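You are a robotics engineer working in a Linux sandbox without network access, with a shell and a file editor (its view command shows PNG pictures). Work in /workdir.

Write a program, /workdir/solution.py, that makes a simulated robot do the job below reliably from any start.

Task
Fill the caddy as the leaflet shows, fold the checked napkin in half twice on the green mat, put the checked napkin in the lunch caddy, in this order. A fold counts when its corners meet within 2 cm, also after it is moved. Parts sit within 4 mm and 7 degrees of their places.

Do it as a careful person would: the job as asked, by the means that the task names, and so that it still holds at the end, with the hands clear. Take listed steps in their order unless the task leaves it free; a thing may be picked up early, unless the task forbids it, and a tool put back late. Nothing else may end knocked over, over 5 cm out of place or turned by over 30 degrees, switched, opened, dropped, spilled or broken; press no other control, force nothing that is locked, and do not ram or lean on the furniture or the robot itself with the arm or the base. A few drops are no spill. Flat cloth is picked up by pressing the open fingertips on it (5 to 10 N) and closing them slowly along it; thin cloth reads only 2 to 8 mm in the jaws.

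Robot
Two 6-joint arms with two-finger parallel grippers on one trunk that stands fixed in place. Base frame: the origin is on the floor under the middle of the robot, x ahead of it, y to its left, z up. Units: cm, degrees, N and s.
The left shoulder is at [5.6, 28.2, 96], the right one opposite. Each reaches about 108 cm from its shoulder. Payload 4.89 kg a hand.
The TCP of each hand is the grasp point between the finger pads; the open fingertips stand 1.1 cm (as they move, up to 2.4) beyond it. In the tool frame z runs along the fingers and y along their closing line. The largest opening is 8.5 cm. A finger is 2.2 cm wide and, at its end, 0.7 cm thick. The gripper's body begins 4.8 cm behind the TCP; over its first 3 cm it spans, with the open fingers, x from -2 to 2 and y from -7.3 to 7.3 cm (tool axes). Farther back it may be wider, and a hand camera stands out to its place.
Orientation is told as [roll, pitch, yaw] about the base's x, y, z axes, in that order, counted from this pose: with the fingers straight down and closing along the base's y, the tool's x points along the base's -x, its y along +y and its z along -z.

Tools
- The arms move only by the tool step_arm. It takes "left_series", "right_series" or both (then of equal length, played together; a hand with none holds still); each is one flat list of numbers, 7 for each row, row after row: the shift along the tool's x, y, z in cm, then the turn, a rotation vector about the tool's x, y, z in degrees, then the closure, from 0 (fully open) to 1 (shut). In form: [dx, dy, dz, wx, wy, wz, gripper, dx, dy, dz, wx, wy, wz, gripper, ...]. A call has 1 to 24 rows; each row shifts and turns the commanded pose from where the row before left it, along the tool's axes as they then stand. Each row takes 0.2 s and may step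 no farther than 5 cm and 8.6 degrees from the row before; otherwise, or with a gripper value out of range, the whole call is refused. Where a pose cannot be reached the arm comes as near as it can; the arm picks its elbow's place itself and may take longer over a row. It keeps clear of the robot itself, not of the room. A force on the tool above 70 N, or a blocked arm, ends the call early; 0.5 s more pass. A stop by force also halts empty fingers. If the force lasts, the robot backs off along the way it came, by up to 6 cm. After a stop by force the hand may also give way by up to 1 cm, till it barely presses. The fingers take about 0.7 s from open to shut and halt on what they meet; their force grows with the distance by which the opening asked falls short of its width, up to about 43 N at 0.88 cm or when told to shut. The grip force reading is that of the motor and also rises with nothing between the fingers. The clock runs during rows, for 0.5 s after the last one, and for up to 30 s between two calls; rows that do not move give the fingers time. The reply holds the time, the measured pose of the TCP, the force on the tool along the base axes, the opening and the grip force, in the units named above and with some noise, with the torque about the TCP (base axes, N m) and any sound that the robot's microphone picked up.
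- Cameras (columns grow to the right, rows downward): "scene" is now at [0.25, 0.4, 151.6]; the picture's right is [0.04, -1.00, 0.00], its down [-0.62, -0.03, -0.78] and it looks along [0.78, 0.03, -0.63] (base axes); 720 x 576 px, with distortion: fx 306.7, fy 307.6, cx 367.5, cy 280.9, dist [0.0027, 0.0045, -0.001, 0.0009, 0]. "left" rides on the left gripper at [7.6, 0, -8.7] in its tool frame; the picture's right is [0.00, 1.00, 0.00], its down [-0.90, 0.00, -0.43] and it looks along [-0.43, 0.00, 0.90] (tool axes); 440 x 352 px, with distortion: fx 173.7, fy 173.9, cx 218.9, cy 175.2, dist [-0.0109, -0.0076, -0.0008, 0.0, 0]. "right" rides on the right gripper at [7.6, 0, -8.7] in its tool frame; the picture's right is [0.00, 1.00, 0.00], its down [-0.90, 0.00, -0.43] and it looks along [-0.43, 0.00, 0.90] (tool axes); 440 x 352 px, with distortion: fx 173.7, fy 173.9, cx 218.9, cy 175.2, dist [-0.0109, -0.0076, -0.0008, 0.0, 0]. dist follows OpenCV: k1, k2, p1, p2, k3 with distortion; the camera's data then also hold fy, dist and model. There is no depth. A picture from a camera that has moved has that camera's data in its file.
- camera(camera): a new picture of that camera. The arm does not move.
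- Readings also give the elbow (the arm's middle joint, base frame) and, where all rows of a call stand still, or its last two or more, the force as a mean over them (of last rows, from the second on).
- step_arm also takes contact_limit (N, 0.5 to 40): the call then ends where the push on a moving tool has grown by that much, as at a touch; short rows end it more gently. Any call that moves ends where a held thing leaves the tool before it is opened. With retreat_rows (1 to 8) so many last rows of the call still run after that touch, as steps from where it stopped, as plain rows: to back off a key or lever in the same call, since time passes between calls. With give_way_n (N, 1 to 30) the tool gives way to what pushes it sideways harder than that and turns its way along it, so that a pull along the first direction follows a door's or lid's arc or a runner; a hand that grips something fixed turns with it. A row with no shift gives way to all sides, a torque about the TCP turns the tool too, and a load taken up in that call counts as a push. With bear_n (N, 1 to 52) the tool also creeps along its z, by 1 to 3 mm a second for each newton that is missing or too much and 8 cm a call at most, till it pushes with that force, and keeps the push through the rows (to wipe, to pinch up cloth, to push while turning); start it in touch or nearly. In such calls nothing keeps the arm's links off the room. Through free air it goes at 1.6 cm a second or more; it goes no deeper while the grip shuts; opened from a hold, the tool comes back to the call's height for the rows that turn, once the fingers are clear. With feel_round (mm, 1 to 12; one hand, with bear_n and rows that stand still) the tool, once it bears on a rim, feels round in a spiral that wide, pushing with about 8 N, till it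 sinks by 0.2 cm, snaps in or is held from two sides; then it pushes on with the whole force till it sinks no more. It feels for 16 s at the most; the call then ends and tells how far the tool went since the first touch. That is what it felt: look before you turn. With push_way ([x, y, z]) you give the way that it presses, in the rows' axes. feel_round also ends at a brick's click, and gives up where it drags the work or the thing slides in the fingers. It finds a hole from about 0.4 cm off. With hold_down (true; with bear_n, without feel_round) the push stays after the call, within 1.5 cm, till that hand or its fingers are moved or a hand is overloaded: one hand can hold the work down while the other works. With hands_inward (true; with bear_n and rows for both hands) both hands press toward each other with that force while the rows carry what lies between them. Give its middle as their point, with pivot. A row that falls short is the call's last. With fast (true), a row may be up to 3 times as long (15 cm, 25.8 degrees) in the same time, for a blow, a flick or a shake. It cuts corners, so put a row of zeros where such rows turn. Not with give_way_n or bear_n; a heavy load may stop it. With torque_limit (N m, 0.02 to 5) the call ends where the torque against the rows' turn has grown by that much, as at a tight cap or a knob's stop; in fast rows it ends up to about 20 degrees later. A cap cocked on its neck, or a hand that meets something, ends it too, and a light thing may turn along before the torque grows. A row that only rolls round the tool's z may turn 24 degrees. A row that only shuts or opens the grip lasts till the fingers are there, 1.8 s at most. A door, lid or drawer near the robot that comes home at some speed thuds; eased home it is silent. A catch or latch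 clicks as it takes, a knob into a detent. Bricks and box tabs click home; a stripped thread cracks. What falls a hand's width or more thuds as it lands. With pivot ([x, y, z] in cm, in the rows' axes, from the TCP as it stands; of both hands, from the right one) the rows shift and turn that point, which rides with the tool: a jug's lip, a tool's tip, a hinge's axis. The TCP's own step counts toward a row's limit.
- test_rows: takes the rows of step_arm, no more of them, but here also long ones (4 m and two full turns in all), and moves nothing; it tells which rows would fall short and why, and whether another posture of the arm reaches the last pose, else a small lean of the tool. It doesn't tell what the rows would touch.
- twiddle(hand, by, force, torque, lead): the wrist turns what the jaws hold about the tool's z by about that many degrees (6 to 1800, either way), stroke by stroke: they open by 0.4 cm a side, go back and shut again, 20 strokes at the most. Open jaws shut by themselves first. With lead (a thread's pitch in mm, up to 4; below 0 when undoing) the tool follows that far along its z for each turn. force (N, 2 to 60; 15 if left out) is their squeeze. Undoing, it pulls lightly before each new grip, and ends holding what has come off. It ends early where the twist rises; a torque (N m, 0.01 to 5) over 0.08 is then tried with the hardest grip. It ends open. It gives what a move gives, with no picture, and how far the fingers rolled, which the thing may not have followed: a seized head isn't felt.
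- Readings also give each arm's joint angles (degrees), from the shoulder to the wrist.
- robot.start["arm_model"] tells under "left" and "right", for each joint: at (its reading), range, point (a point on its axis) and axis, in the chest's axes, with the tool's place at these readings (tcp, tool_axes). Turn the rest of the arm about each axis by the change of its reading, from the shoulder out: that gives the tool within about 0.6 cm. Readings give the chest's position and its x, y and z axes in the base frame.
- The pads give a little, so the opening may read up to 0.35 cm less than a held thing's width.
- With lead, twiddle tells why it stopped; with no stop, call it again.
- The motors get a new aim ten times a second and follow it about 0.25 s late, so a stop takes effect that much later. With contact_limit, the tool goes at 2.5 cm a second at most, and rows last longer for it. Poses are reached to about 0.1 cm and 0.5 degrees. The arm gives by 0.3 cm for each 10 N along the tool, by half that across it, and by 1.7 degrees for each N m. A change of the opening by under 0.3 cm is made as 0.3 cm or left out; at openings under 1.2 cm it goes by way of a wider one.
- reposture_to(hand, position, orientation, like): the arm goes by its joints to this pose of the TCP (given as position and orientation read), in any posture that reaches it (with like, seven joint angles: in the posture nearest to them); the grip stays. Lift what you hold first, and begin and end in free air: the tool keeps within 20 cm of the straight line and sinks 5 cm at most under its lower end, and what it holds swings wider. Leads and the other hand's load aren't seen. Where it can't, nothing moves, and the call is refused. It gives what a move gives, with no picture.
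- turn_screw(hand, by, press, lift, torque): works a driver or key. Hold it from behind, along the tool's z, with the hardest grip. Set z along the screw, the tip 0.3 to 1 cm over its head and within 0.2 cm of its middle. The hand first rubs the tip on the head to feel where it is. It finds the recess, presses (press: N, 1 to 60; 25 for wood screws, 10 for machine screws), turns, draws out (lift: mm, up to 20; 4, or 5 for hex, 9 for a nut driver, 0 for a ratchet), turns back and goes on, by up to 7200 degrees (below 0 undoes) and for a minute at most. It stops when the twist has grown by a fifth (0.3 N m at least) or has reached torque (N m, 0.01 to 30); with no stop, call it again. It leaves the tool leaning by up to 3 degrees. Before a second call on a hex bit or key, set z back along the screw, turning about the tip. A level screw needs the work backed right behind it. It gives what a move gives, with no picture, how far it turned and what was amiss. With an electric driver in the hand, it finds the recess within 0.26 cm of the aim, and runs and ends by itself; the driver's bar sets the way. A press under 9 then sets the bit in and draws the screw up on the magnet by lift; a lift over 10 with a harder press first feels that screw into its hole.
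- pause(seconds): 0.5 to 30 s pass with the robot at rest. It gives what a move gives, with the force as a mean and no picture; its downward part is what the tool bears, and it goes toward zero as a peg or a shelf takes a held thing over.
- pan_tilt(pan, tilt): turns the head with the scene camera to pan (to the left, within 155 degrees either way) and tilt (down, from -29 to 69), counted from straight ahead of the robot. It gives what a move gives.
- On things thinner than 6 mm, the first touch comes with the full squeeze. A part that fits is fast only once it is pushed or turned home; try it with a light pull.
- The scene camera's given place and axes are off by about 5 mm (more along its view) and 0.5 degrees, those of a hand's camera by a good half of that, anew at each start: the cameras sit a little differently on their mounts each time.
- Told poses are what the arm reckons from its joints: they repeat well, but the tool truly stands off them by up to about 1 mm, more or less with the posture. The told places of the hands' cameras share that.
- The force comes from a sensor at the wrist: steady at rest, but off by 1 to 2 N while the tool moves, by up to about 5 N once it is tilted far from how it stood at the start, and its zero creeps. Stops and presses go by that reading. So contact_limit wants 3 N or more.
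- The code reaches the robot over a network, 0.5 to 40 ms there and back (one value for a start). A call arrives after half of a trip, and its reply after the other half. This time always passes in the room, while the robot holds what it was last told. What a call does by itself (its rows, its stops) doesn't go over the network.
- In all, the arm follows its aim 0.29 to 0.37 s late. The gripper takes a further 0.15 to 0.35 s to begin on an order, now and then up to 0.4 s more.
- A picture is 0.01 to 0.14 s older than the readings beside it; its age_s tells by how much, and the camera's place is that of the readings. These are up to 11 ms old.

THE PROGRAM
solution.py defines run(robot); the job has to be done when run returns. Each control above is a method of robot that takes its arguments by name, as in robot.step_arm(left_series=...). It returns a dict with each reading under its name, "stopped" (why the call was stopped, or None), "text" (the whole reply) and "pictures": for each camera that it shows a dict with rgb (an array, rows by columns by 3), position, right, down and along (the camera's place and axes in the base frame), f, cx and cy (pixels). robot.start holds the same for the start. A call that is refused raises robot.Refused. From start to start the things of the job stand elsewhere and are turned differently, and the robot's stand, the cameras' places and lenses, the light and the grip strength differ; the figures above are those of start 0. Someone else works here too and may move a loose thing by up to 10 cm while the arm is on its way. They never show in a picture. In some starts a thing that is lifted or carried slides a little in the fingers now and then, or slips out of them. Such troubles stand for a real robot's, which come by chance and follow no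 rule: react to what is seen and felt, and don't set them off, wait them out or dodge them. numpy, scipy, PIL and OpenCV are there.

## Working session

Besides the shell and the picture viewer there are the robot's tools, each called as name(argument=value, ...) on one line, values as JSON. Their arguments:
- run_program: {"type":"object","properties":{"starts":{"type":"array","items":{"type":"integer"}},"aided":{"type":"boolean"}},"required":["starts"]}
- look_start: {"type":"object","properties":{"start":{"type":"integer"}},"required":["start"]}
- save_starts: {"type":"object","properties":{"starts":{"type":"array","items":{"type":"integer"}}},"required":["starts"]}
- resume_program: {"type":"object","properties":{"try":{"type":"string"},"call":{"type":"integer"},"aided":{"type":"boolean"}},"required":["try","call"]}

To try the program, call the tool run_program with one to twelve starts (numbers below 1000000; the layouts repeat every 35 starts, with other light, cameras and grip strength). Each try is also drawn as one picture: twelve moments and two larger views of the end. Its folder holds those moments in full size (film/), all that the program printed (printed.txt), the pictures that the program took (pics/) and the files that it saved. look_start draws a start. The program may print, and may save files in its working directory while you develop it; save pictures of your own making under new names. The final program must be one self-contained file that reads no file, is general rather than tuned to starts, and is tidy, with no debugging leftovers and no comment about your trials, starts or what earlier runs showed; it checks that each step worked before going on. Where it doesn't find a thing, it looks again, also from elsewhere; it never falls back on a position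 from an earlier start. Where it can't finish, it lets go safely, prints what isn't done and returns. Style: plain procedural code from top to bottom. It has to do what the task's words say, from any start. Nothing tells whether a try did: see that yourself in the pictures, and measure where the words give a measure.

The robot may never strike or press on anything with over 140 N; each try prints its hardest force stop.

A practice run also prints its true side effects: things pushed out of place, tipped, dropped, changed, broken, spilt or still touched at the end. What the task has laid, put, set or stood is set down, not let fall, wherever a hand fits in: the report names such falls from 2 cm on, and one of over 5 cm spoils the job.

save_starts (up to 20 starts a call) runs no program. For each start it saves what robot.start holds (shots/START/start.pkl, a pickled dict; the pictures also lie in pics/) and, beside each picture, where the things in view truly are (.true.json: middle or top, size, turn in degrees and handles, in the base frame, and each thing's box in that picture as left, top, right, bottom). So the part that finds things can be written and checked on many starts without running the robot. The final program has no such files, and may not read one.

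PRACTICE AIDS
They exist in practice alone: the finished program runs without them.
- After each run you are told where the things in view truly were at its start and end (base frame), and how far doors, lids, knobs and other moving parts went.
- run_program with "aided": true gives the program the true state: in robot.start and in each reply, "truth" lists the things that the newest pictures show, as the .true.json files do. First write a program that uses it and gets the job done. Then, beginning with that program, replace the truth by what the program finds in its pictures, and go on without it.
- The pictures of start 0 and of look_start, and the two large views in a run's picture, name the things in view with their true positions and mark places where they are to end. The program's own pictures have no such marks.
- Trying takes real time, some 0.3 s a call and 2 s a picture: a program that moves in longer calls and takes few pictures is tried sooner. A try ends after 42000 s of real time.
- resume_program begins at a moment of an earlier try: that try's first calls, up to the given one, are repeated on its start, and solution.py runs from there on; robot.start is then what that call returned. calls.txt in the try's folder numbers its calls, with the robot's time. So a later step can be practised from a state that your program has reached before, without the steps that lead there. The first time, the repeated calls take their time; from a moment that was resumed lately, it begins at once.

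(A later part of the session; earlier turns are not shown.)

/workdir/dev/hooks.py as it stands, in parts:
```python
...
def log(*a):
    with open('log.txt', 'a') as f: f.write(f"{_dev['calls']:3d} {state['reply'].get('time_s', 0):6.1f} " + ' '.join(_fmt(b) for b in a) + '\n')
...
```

View /workdir/dev/a.png

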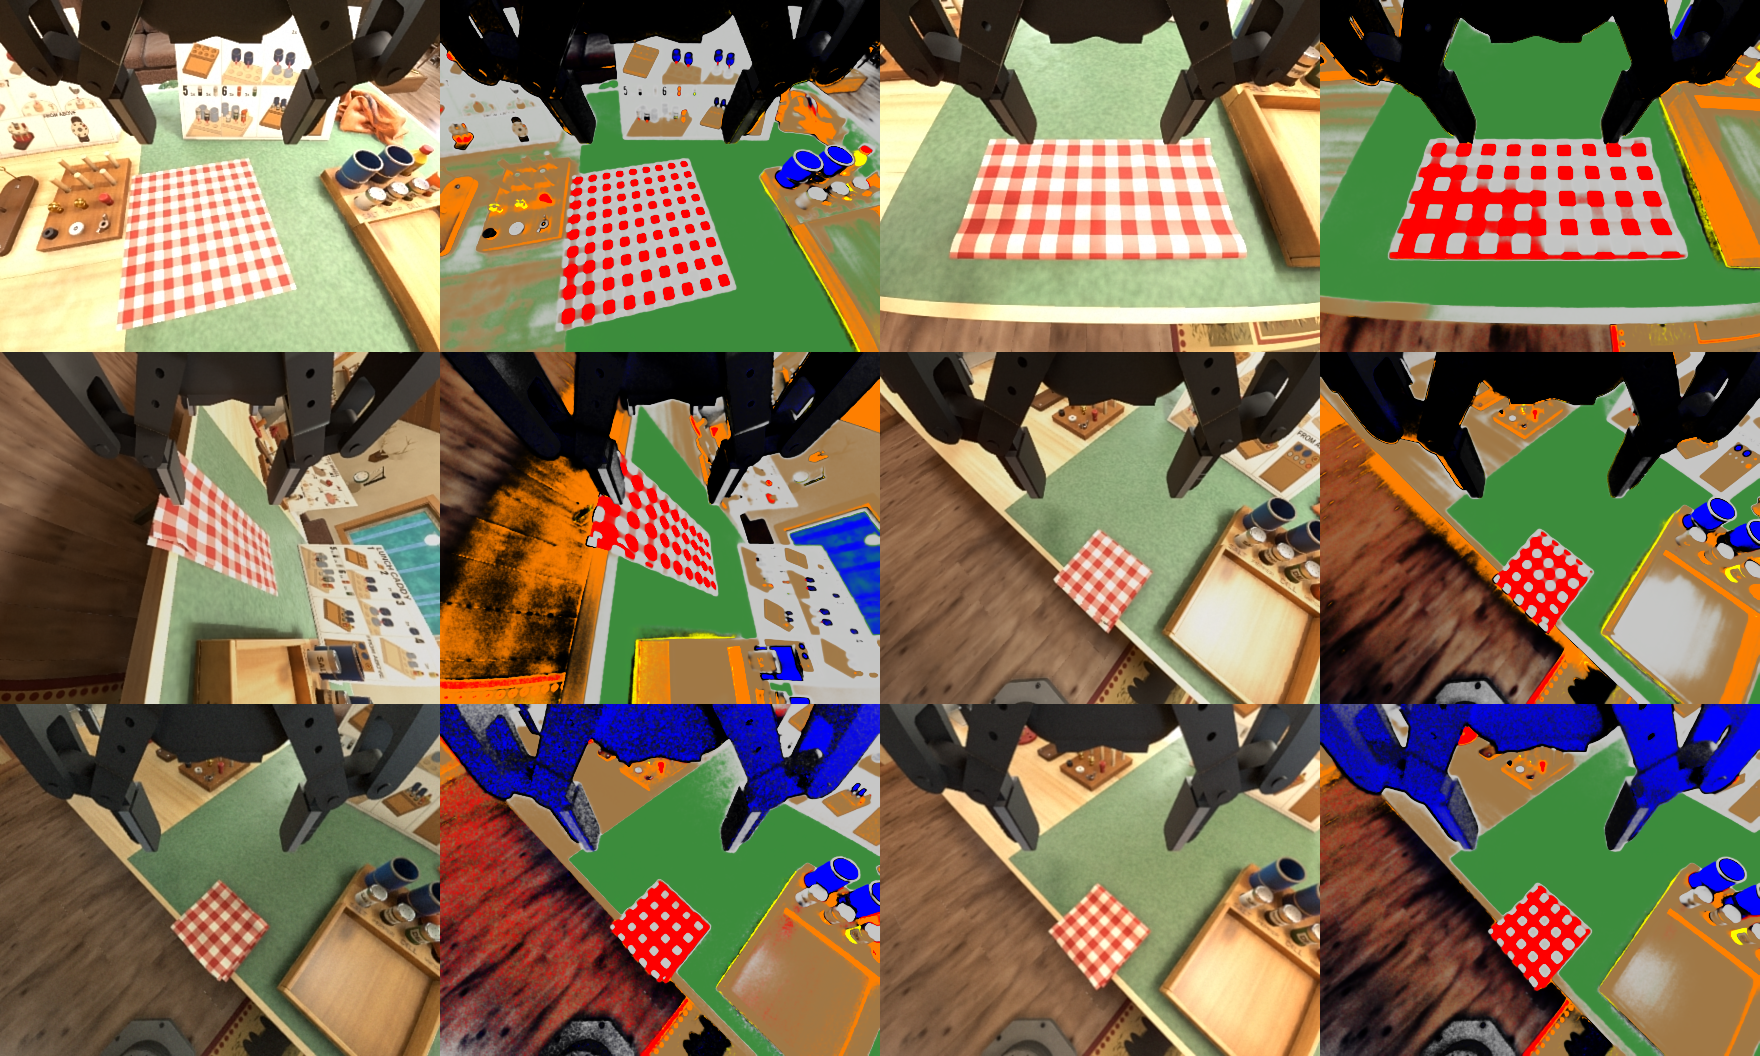

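```bash
cd /workdir; cat > dev/t38.py <<'E'
import sys,re,numpy as np
np.set_printoptions(precision=1,suppress=True,linewidth=200,floatmode='fixed')
num=lambda l:np.array([float(x) for x in re.findall(r'-?\d+\.\d*',l)])
for run in sys.argv[1:]:
    L=open(run+'/log.txt').read().split('\n')
    idx=[i for i,l in enumerate(L) if ' FOLDED' in l]
    if len(idx)<2: continue
    looks=[i for i,l in enumerate(L) if ' napkin ([' in l and i>idx[1]]
    first=num(L[looks[0]])[-8:].reshape(4,2)
    i=looks[-1]; c=num(L[i])[-8:].reshape(4,2); t=num(L[i-1])[1:13].reshape(4,3)
    edge=num([l for l in L if 'mat edge' in l][0])[2]
    tk=[l for l in L[i:] if 'taken' in l]
    print(run[-4:],len(looks),'depth before (left,right later)',np.array([first[1,0]-first[0,0],first[2,0]-first[3,0]]),'far R,L',c[1:3,0]-edge,'true overhang',edge-t[:,0],'farL-near',c[2,0]-t[:,0],'z',t[:,2]-74,num(tk[0])[1:3]*10 if tk else '')
E
python dev/t38.py runs/03[3457]_*
```

```text
t495 2 depth before (left,right later) [15.3 15.0] far R,L [13.4 13.2] true overhang [1.8 1.7 1.5 1.8] farL-near [15.0 14.9 14.7 15.0] z [-0.3  0.2  0.1 -0.3] [3.2 2.5]
t497 2 depth before (left,right later) [15.1 15.4] far R,L [13.4 13.4] true overhang [1.8 1.5 1.4 1.9] farL-near [15.1 14.8 14.7 15.2] z [-0.3  0.1  0.1 -0.3] [2.5 4.0]
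t499 2 depth before (left,right later) [15.1 15.0] far R,L [13.1 13.2] true overhang [2.0 1.6 1.1 2.0] farL-near [15.2 14.9 14.4 15.2] z [-0.4  0.1  0.1 -0.4] [2.4 1.7]
t500 3 depth before (left,right later) [14.6 14.6] far R,L [12.5 13.4] true overhang [1.9 1.3 1.0 1.7] farL-near [15.3 14.7 14.4 15.1] z [-0.3  0.0  0.1 -0.3] [2.9 2.1]
t502 2 depth before (left,right later) [15.3 15.2] far R,L [13.2 13.2] true overhang [2.1 1.4 1.3 2.0] farL-near [15.3 14.6 14.5 15.2] z [-0.4  0.9  0.8 -0.4] [2.8 2.8]
t503 3 depth before (left,right later) [15.0 15.3] far R,L [12.7 13.1] true overhang [2.5 1.5 1.4 2.3] farL-near [15.6 14.6 14.5 15.4] z [-0.6  0.0  0.0 -0.6] [2.1 2.1]
t504 2 depth before (left,right later) [15.3 14.7] far R,L [12.9 13.8] true overhang [1.7 1.7 1.4 1.5] farL-near [15.5 15.5 15.2 15.3] z [-0.1  0.2  0.3 -0.2] [2.9 1.7]
t505 2 depth before (left,right later) [15.4 14.8] far R,L [12.9 13.2] true overhang [1.9 1.2 0.9 1.9] farL-near [15.1 14.4 14.1 15.1] z [-0.4  0.0  0.1 -0.5] [2.0 3.2]
t506 2 depth before (left,right later) [15.4 15.3] far R,L [13.1 13.3] true overhang [2.1 1.5 1.5 2.0] farL-near [15.4 14.8 14.8 15.3] z [-0.3  0.0  0.6 -0.3] [2.3 4.1]
t507 2 depth before (left,right later) [15.4 15.0] far R,L [13.3 13.3] true overhang [2.0 0.7 0.8 1.9] farL-near [15.3 14.0 14.1 15.2] z [ 0.0  0.4  0.4 -0.3] [1.9 3.4]
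t509 3 depth before (left,right later) [14.8 14.9] far R,L [12.4 13.4] true overhang [1.6 2.1 1.9 1.4] farL-near [15.0 15.5 15.2 14.7] z [-0.2 -0.2  1.0 -0.2] [2.4 1.6]
t510 3 depth before (left,right later) [15.5 14.2] far R,L [12.4 13.2] true overhang [1.8 2.2 1.9 1.6] farL-near [15.0 15.4 15.1 14.8] z [-0.3  0.0 -0.1 -0.3] [2.8 2.5]
t511 2 depth before (left,right later) [15.4 14.4] far R,L [13.0 13.3] true overhang [1.9 1.8 1.4 1.8] farL-near [15.2 15.1 14.7 15.1] z [-0.4  0.1  0.4 -0.4] [2.4 2.4]
t513 2 depth before (left,right later) [15.6 14.0] far R,L [13.1 13.6] true overhang [1.8 1.2 1.2 1.6] farL-near [15.4 14.8 14.8 15.2] z [-0.2  0.1  0.0 -0.2] [2.9 1.9]
t517 3 depth before (left,right later) [15.0 14.6] far R,L [12.1 13.2] true overhang [2.3 2.2 2.1 2.1] farL-near [15.5 15.4 15.3 15.3] z [-0.5 -0.3 -0.3 -0.4] [2.1 2.1]
t518 2 depth before (left,right later) [15.3 15.3] far R,L [13.4 13.4] true overhang [2.0 1.3 1.3 1.9] farL-near [15.4 14.7 14.7 15.3] z [-0.4  0.0  0.0 -0.4] [2.7 2.3]
t519 2 depth before (left,right later) [15.3 15.0] far R,L [13.2 13.4] true overhang [1.7 1.9 1.2 1.6] farL-near [15.1 15.3 14.6 15.0] z [-0.3 -0.1  0.1 -0.3] [2.4 2.4]
t527 2 depth before (left,right later) [15.2 15.3] far R,L [13.0 13.2] true overhang [1.9 1.6 1.4 2.0] farL-near [15.1 14.8 14.6 15.2] z [-0.3  0.0  1.3 -0.3] [2.3 2.1]
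t530 3 depth before (left,right later) [15.5 14.8] far R,L [12.6 13.1] true overhang [1.6 2.5 2.5 1.6] farL-near [14.8 15.6 15.6 14.7] z [-0.2 -0.1  0.0 -0.4] [2.8 2.0]
t533 3 depth before (left,right later) [15.1 14.6] far R,L [12.7 13.2] true overhang [2.1 2.2 1.7 1.8] farL-near [15.3 15.4 14.9 15.0] z [-0.3 -0.1  0.6 -0.3] [3.2 4.0]
t537 2 depth before (left,right later) [15.5 15.3] far R,L [13.3 13.3] true overhang [1.9 1.6 1.5 1.8] farL-near [15.2 14.9 14.8 15.1] z [-0.3  0.0  0.3 -0.3] [3.2 2.8]
t538 3 depth before (left,right later) [15.5 15.0] far R,L [12.7 12.7] true overhang [2.5 2.6 2.4 2.5] farL-near [15.2 15.3 15.1 15.2] z [-0.8 -0.2 -0.1 -0.8] [1.9 1.9]
t541 3 depth before (left,right later) [15.2 15.2] far R,L [12.8 12.8] true overhang [1.8 2.5 2.6 1.7] farL-near [14.6 15.3 15.4 14.5] z [-0.5 -0.5  0.3 -0.5] [2.9 2.3]
t547 3 depth before (left,right later) [15.3 14.7] far R,L [12.6 13.1] true overhang [2.2 2.2 2.0 2.1] farL-near [15.4 15.4 15.1 15.2] z [-0.4 -0.1  0.9 -0.3] [2.3 2.8]
t551 2 depth before (left,right later) [15.0 14.5] far R,L [12.9 13.5] true overhang [1.8 2.1 1.8 1.6] farL-near [15.3 15.6 15.3 15.1] z [-0.3  0.0  0.1 -0.2] [2.9 2.0]
1024 3 depth before (left,right later) [15.2 15.4] far R,L [12.5 13.2] true overhang [1.8 2.1 2.2 1.6] farL-near [15.0 15.3 15.4 14.8] z [-0.2 -0.1 -0.1 -0.2] [3.2 2.0]
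1054 3 depth before (left,right later) [15.3 14.6] far R,L [12.8 13.1] true overhang [2.4 1.9 1.8 2.3] farL-near [15.5 15.0 14.9 15.4] z [-0.4 -0.2  0.0 -0.4] [2.0 2.0]
```

```bash
cd /workdir && ls && wc -l src/* && cat src/a_head.py src/b_motion.py
```

```text
__pycache__
dev
pics
runs
shots
solution.py
src
start0
   95 src/a_head.py
  170 src/b_motion.py
  501 src/c_vision.py
  444 src/d_fill.py
  344 src/e_napkin.py
   41 src/z_run.py
 1595 total
"""Fill the lunch caddy, fold the checked napkin twice and lay it in the caddy's tray.

Lengths are in cm, angles in degrees, places in the robot's base frame unless said otherwise.
"""
import functools
import itertools

import cv2
import numpy as np
from scipy.ndimage import gaussian_filter1d
from scipy.optimize import least_squares
from scipy.spatial.transform import Rotation

UP = np.array([0.0, 0.0, 1.0])
FINGERS_DOWN = np.diag([-1.0, 1.0, -1.0])
HANDS = ('left', 'right')
ARM_BASE = {'left': np.array([6.0, 42.0, 96.0]), 'right': np.array([6.0, -42.0, 96.0])}
WIDE = 8.5

# The caddy in its own frame: origin on the mat under its middle, x toward the end with the holes.
CADDY_HALF = np.array([17.5, 11.3])
RIM, BLOCK_TOP, FLOOR = 4.0, 2.9, 0.6
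BLOCK_FRONT = 4.12
TRAY = list(itertools.product((0.8 - CADDY_HALF[0], BLOCK_FRONT), (0.8 - CADDY_HALF[1], CADDY_HALF[1] - 0.8)))
HOLES = {'left cup': (14.0, 7.38, 2.82), 'middle cup': (14.0, 0.0, 2.82), 'oil': (14.0, -7.38, 2.12),
         'salt': (7.92, 8.08, 1.68), 'pepper': (7.92, 2.69, 1.68), 'dill': (7.92, -2.69, 1.68),
         'matches': (7.92, -8.08, 1.68)}

# The right hand's place, in that frame, its tilt and its heading for a picture of the whole caddy.
OVERVIEW = ((-6, 0, 28), 5, 0)

# The leaflet's steps: what goes into which hole, and how high its foot then stands.
LEAFLET = [('cup', 'left cup', FLOOR), ('cup', 'middle cup', FLOOR),
           ('cup', 'left cup', FLOOR + 4.1), ('cup', 'middle cup', FLOOR + 4.1), ('oil', 'oil', FLOOR),
           ('salt', 'salt', FLOOR), ('pepper', 'pepper', FLOOR), ('dill', 'dill', FLOOR),
           ('matches', 'matches', FLOOR)]

# Parts are round. hold: height of the grasp point over the foot; seam: height at which a cap or lid begins;
# sides: (from, to, radius); patches: (height, radius, colour); rings: (height, radius, from, to, whence) of edges,
# in degrees round from the side in view, that show to a camera between two heights along the part.
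ALWAYS, ABOVE, BESIDE, BELOW = (-np.inf, np.inf), (8, np.inf), (-np.inf, 8), (-np.inf, -1)
SHAKER = dict(radius=1.56, height=6.7, hold=5.6, seam=5.4, sides=[(0.5, 5.2, 1.52), (5.7, 6.3, 1.52)],
              rings=[(0.03, 1.48, 6, 66, ALWAYS), (5.46, 1.56, 6, 66, ALWAYS), (6.58, 1.46, 100, 174, ABOVE),
                     (6.58, 1.46, 6, 66, BESIDE), (0.03, 1.48, 100, 174, BELOW)])
PARTS = {
    'cup': dict(radius=2.68, height=5.0, hold=4.9, sides=[(1.2, 4.4, 2.66)],
                rings=[(0.0, 2.27, 4, 36, ALWAYS), (4.75, 2.7, 6, 66, ALWAYS), (4.91, 2.34, 6, 66, ABOVE),
                       (4.92, 2.36, 100, 174, ABOVE), (4.95, 2.68, 70, 130, ABOVE),
                       (0.9, 2.66, 6, 66, BESIDE), (0.0, 2.27, 100, 174, BELOW)],
                patches=[(1.8, 2.68, 'blue'), (3.0, 2.68, 'blue'), (4.1, 2.68, 'blue'), (5.0, 1.2, 'blue')]),
    'oil': dict(radius=2.0, height=9.7, hold=6.6, sides=[(0.6, 6.3, 1.97), (8.8, 9.5, 1.02)],
                rings=[(0.08, 1.93, 6, 66, ALWAYS), (8.51, 0.98, 10, 60, ALWAYS), (9.68, 0.96, 105, 170, ABOVE),
                       (9.68, 0.96, 10, 60, BESIDE), (0.08, 1.93, 100, 174, BELOW)],
                patches=[(1.2, 2.0, 'yellow'), (2.6, 2.0, 'yellow'), (7.1, 1.7, 'yellow'), (9.7, 0.3, 'red')]),
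    'matches': dict(radius=1.6, height=7.6, hold=6.6, seam=6.0, sides=[(0.5, 5.8, 1.52), (6.3, 7.3, 1.63)],
                    rings=[(0.02, 1.5, 6, 66, ALWAYS), (7.48, 1.57, 100, 174, ABOVE),
                           (7.48, 1.57, 6, 66, BESIDE), (0.02, 1.5, 100, 174, BELOW)],
                    patches=[(1.0, 1.56, 'orange'), (2.0, 1.56, 'orange'), (3.1, 1.56, 'orange'),
                             (6.7, 1.65, 'orange')]),
    **{kind: dict(SHAKER, patches=[(0.9, 1.56, colour), (1.8, 1.56, colour), (2.7, 1.56, colour), (6.6, 0.7, 'grey')])
       for kind, colour in (('salt', 'grey'), ('pepper', 'black'), ('dill', 'green'))}}

# The napkin's side; how far it hangs over the table's edge to be taken; how far in from its corners it is held.
NAPKIN, OVERHANG, INSET = 30.0, 2.2, 1.5

# The lower layer creeps ahead while a fold is laid down, so the upper one is aimed this far beyond it.
CREEP = 0.6

# Colours, each a line through shades: log of red/green, blue/green and brightness, against the mat's.
COLOURS = {'mat': ((0, 0, -0.8), (0, 0, 0.3)),
           'wood': ((0.25, -0.04, 0.45), (0.55, -0.35, 0.0)),
           'red': ((0.6, 0.17, 0.1), (1.3, 0.05, -0.5)),
           'grey': ((0.15, 0.09, -0.5), (0.25, 0.2, 0.7)),
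           'blue': ((-0.05, 0.17, -0.8), (-0.1, 0.85, -1.6), (-0.2, 0.7, -0.4), (0.38, 0.35, -0.9)),
           'black': ((0.07, -0.05, -2.2), (0.07, -0.05, -1.2), (0.25, 0.21, -0.6), (0.43, 0.0, -1.4)),
           'green': ((-0.13, -0.17, -0.9), (-0.3, -0.45, -1.2), (-0.14, -0.24, -0.2)),
           'yellow': ((0.1, -0.25, -0.8), (0.45, -1.3, -0.5), (0.28, -0.5, 0.3)),
           'orange': ((0.68, -0.3, -0.8), (1.05, -0.8, -0.6), (0.68, -0.2, 0.1))}

# Parts mirror the ground they rest on, so in the tray their colours are told against its wood.
TRAY_COLOURS = {'mat': ((-0.4, 0.15, -0.1), (-0.4, 0.15, 0.1)),
                'wood': ((-0.12, 0.2, 0.4), (0.03, -0.03, 0.0), (0.1, -0.2, -0.55)),
                'red': ((0.3, 0.35, -0.1), (0.9, 0.2, -0.8)),
                'grey': ((-0.03, 0.13, -0.6), (-0.15, 0.33, -0.1), (-0.3, 0.5, 0.5)),
                'blue': ((0.03, 0.3, -0.7), (-0.15, 0.75, -0.65), (-0.7, 0.9, -0.3), (-0.5, 1.0, -1.6)),
                'black': ((0.18, -0.3, -1.7), (0.08, -0.08, -1.15), (-0.15, 0.2, -1.4), (-0.25, 0.44, -0.6)),
                'green': ((-0.13, -0.3, -1.1), (-0.5, -0.35, -1.1), (-0.62, 0.05, -0.25)),
                'yellow': ((0.02, -0.45, -0.4), (0.05, -1.2, -0.8), (-0.15, -0.5, 0.1)),
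                'orange': ((0.62, -0.95, -1.2), (0.4, -0.4, -0.5), (0.28, -0.08, 0.05))}

state = {}


class GiveUp(Exception):
    """The job can't be carried on safely."""


# ---------------------------------------------------------------- moving the arms

def unit(vector):
    return np.asarray(vector, float) / np.linalg.norm(vector)


def turned(axis, angle):
    return Rotation.from_rotvec(np.asarray(axis, float) * angle, degrees=True).as_matrix()


def bearing(vector):
    return float(np.degrees(np.arctan2(vector[1], vector[0])))


def hand_axes(tilt=0.0, heading=0.0):
    """Tool axes with the fingers leaning by tilt toward heading and closing across that heading."""
    return Rotation.from_euler('yz', [-tilt, heading], degrees=True).as_matrix() @ FINGERS_DOWN


def reading(hand, name):
    return state['reply'][f'{hand}_{name}']


def measured(hand):
    axes = Rotation.from_euler('xyz', reading(hand, 'orientation'), degrees=True).as_matrix() @ FINGERS_DOWN
    return np.array(reading(hand, 'position'), float), axes


def tip_depth(width):
    """How far the fingertips stand beyond the grasp point at this opening."""
    return np.sqrt(5.75 ** 2 - (width / 2 - 0.57) ** 2) - 3.3


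def forearm_end(hand, position, axes):
    """Where a pose puts the end of the forearm, seen from the upper arm's root; and the normal of the arm's plane."""
    wrist = position - 24.2 * axes[:, 2] - ARM_BASE[hand]
    offset = 13.4 if hand == 'right' else -13.4
    swing = np.arctan2(wrist[1], wrist[0]) - np.arcsin(offset / max(np.hypot(*wrist[:2]), 14))
    normal = np.array([-np.sin(swing), np.cos(swing), 0])
    return wrist - offset * normal - 10 * unit(np.cross(axes[:, 2], normal)), normal


def spare_reach(hand, position, axes):
    """The length of arm that a pose leaves unused."""
    return 81.7 - np.linalg.norm(forearm_end(hand, position, axes)[0])


def comfortable(position, axes, rise):
    """Whether the right hand can take a pose and rise from it, its wrist well bent and clear of the things below."""
    end, normal = forearm_end('right', position, axes)
    return (min(spare_reach('right', position + way, axes) for way in (0, rise)) > 0.8
            and abs(axes[:, 2] @ normal) < 0.75 and ARM_BASE['right'][2] + end[2] > state['table'] + 14)


def within_reach(hand, position, axes):
    """The pose, drawn back toward the arm's base as far as is needed to reach it."""
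    position = np.array(position, float)
    inward = unit((ARM_BASE[hand] - position) * [1, 1, 0])
    while spare_reach(hand, position, axes) < 1.0:
        position = position + 0.5 * inward
    return position, axes


def viewing_pose(hand, spot, distance, way=(-0.17, 0)):
    """The most upright pose within reach from which a hand's camera sees a spot on the mat, that way off the tool."""
    for tilt in range(0, 46, 3):
        axes = hand_axes(tilt, bearing(spot - ARM_BASE[hand][:2]))
        position, ray = [*spot, state['table']] - axes @ [7.6, 0, -8.7], axes @ unit([*way, 1])
        position = position - ray * max(distance, (position[2] - state['table'] - 14) / ray[2])
        if spare_reach(hand, position, axes) > 1.5:
            break
    return position, axes


@functools.cache
def hand_balls(width):
    """Balls (x, y, z, radius in the tool frame) that cover the gripper and, last, its wrist and camera."""
    h, tip = width / 2, tip_depth(width)
    half = [(x, h + r, tip - back, r) for x in (-0.8, 0, 0.8)
            for back, r in ((0.3, 0.37), (1.0, 0.42), (1.8, 0.5), (2.6, 0.58), (3.4, 0.68))]
    half += [(x, h + 0.8, tip - 4.5, 0.7) for x in (-1.3, 0, 1.3)]
    half += [(x, h + 1.7, tip - 4.4, 0.7) for x in (-0.6, 0.6)]
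    half += [(x, y, z, 0.75) for x in (-0.6, 0.6) for y, z in np.linspace((h + 2.5, tip - 5.1), (6.2, -7.8), 5)]
    half += [(x, y, z, 0.7) for x in (-1.3, 1.3) for y, z in np.linspace((h + 0.8, tip - 4.5), (1.3, -7.7), 5)]
    body = [(0, 0, -7, 2.2), (0, 0, -10, 4.1), (0, 0, -14, 4.2), (0, 0, -19, 4.6), (8.2, 0, -10, 2.4), (5, 0, -11, 1.3)]
    return np.array(half + [(x, -y, z, r) for x, y, z, r in half] + body)


def underside(axes, width):
    """How far the hand reaches below its grasp point."""
    balls = hand_balls(width)
    return (balls[:, 3] - balls[:, :3] @ axes[2]).max()


def clearance(position, axes, width, posts):
    """The least gap between the hand and upright cylinders (x, y, radius, top)."""
    balls = hand_balls(width)
    centres = position + balls[:, :3] @ axes.T
    posts = np.array(posts, float).reshape(-1, 4)
    beside = np.linalg.norm(centres[:, None, :2] - posts[:, :2], axis=2) - posts[:, 2]
    above = centres[:, None, 2] - posts[:, 3]
    gap = np.hypot(np.maximum(beside, 0), np.maximum(above, 0)) + np.minimum(np.maximum(beside, above), 0)
    return (gap - balls[:, 3:]).min(initial=99.0)


def play(robot, ways, **options):
    """Run ways (hand: list of position, axes, opening) together; returns why they were stopped, or None."""
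    last = {hand: measured(hand) for hand in ways}
    for first in range(0, len(next(iter(ways.values()))), 24):
        series = {}
        for hand, way in ways.items():
            rows = []
            for position, axes, width in way[first:first + 24]:
                here, here_axes = last[hand]
                rows += [*here_axes.T @ (position - here),
                         *Rotation.from_matrix(here_axes.T @ axes).as_rotvec(degrees=True), 1 - width / WIDE]
                last[hand], state['width'][hand] = (position, axes), width
            series[f'{hand}_series'] = [float(number) for number in rows]
        state['reply'] = robot.step_arm(**series, **options)
        stop = state['reply']['stopped']
        if stop and 'as much as was asked' not in stop: log('STOP', stop)  #DBG
        if stop and ('passed its limit' in stop or 'blocked' in stop):
            raise GiveUp('an arm has run into something')
        for hand in ways:  #DBG
            if not stop and 'bear_n' not in options and np.linalg.norm(measured(hand)[0] - last[hand][0]) > 0.5: log('STRAYED', hand, measured(hand)[0] - last[hand][0], [l for l in state['reply']['text'].split('\n') if ': [' not in l and len(l) > 40])  #DBG
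        if stop or any(np.linalg.norm(measured(hand)[0] - last[hand][0]) > 3 for hand in ways):
            return stop or 'a row fell short'
    return None


def move(robot, routes, step=3.5, width=None, rest=1, **options):
    """Take each hand through its poses (hand: list of position, axes), all hands reaching theirs together."""
    ways = {hand: [] for hand in routes}
    last = {hand: measured(hand) for hand in routes}
    for poses in zip(*routes.values()):
        changes = {hand: (np.asarray(position, float) - last[hand][0],
                          Rotation.from_matrix(last[hand][1].T @ axes).as_rotvec(degrees=True))
                   for hand, (position, axes) in zip(routes, poses)}
        rows = max(max(np.linalg.norm(offset) / step, np.linalg.norm(turn) / 7.5) for offset, turn in changes.values())
        for hand, (offset, turn) in changes.items():
            position, axes = last[hand]
            opening = state['width'][hand] if width is None else width
            ways[hand] += [(position + offset * share, axes @ turned(turn, share), opening)
                           for share in np.linspace(0, 1, int(rows) + 2)[1:]]
            last[hand] = ways[hand][-1][:2]
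    return play(robot, {hand: way + way[-1:] * rest for hand, way in ways.items()}, **options)


def shift(robot, hands, offset, **options):
    """Move the hands by an offset without turning them."""
    return move(robot, {hand: [(measured(hand)[0] + offset, measured(hand)[1])] for hand in hands}, **options)


def set_jaws(robot, hands, widths, **options):
    return play(robot, {hand: [(*measured(hand), width) for width in widths] for hand in hands}, **options)


def travel(robot, hand, position, axes, width=None, height=15.0):
    """Go to a pose with an empty hand, at a height over the mat that clears everything on it."""
    here, here_axes = measured(hand)
    position, axes = within_reach(hand, position, axes)
    height += state['table']
    if here[2] < height - 1:
        move(robot, {hand: [within_reach(hand, [*here[:2], height], here_axes)]}, step=3.0, rest=0)
    route = [within_reach(hand, [*position[:2], height], axes)] if position[2] < height - 1 else []
    move(robot, {hand: route + [(position, axes)]}, step=4.0, width=width, rest=2)
    if np.linalg.norm(measured(hand)[0] - position) > 0.5:
        move(robot, {hand: [(position, axes)]})
```

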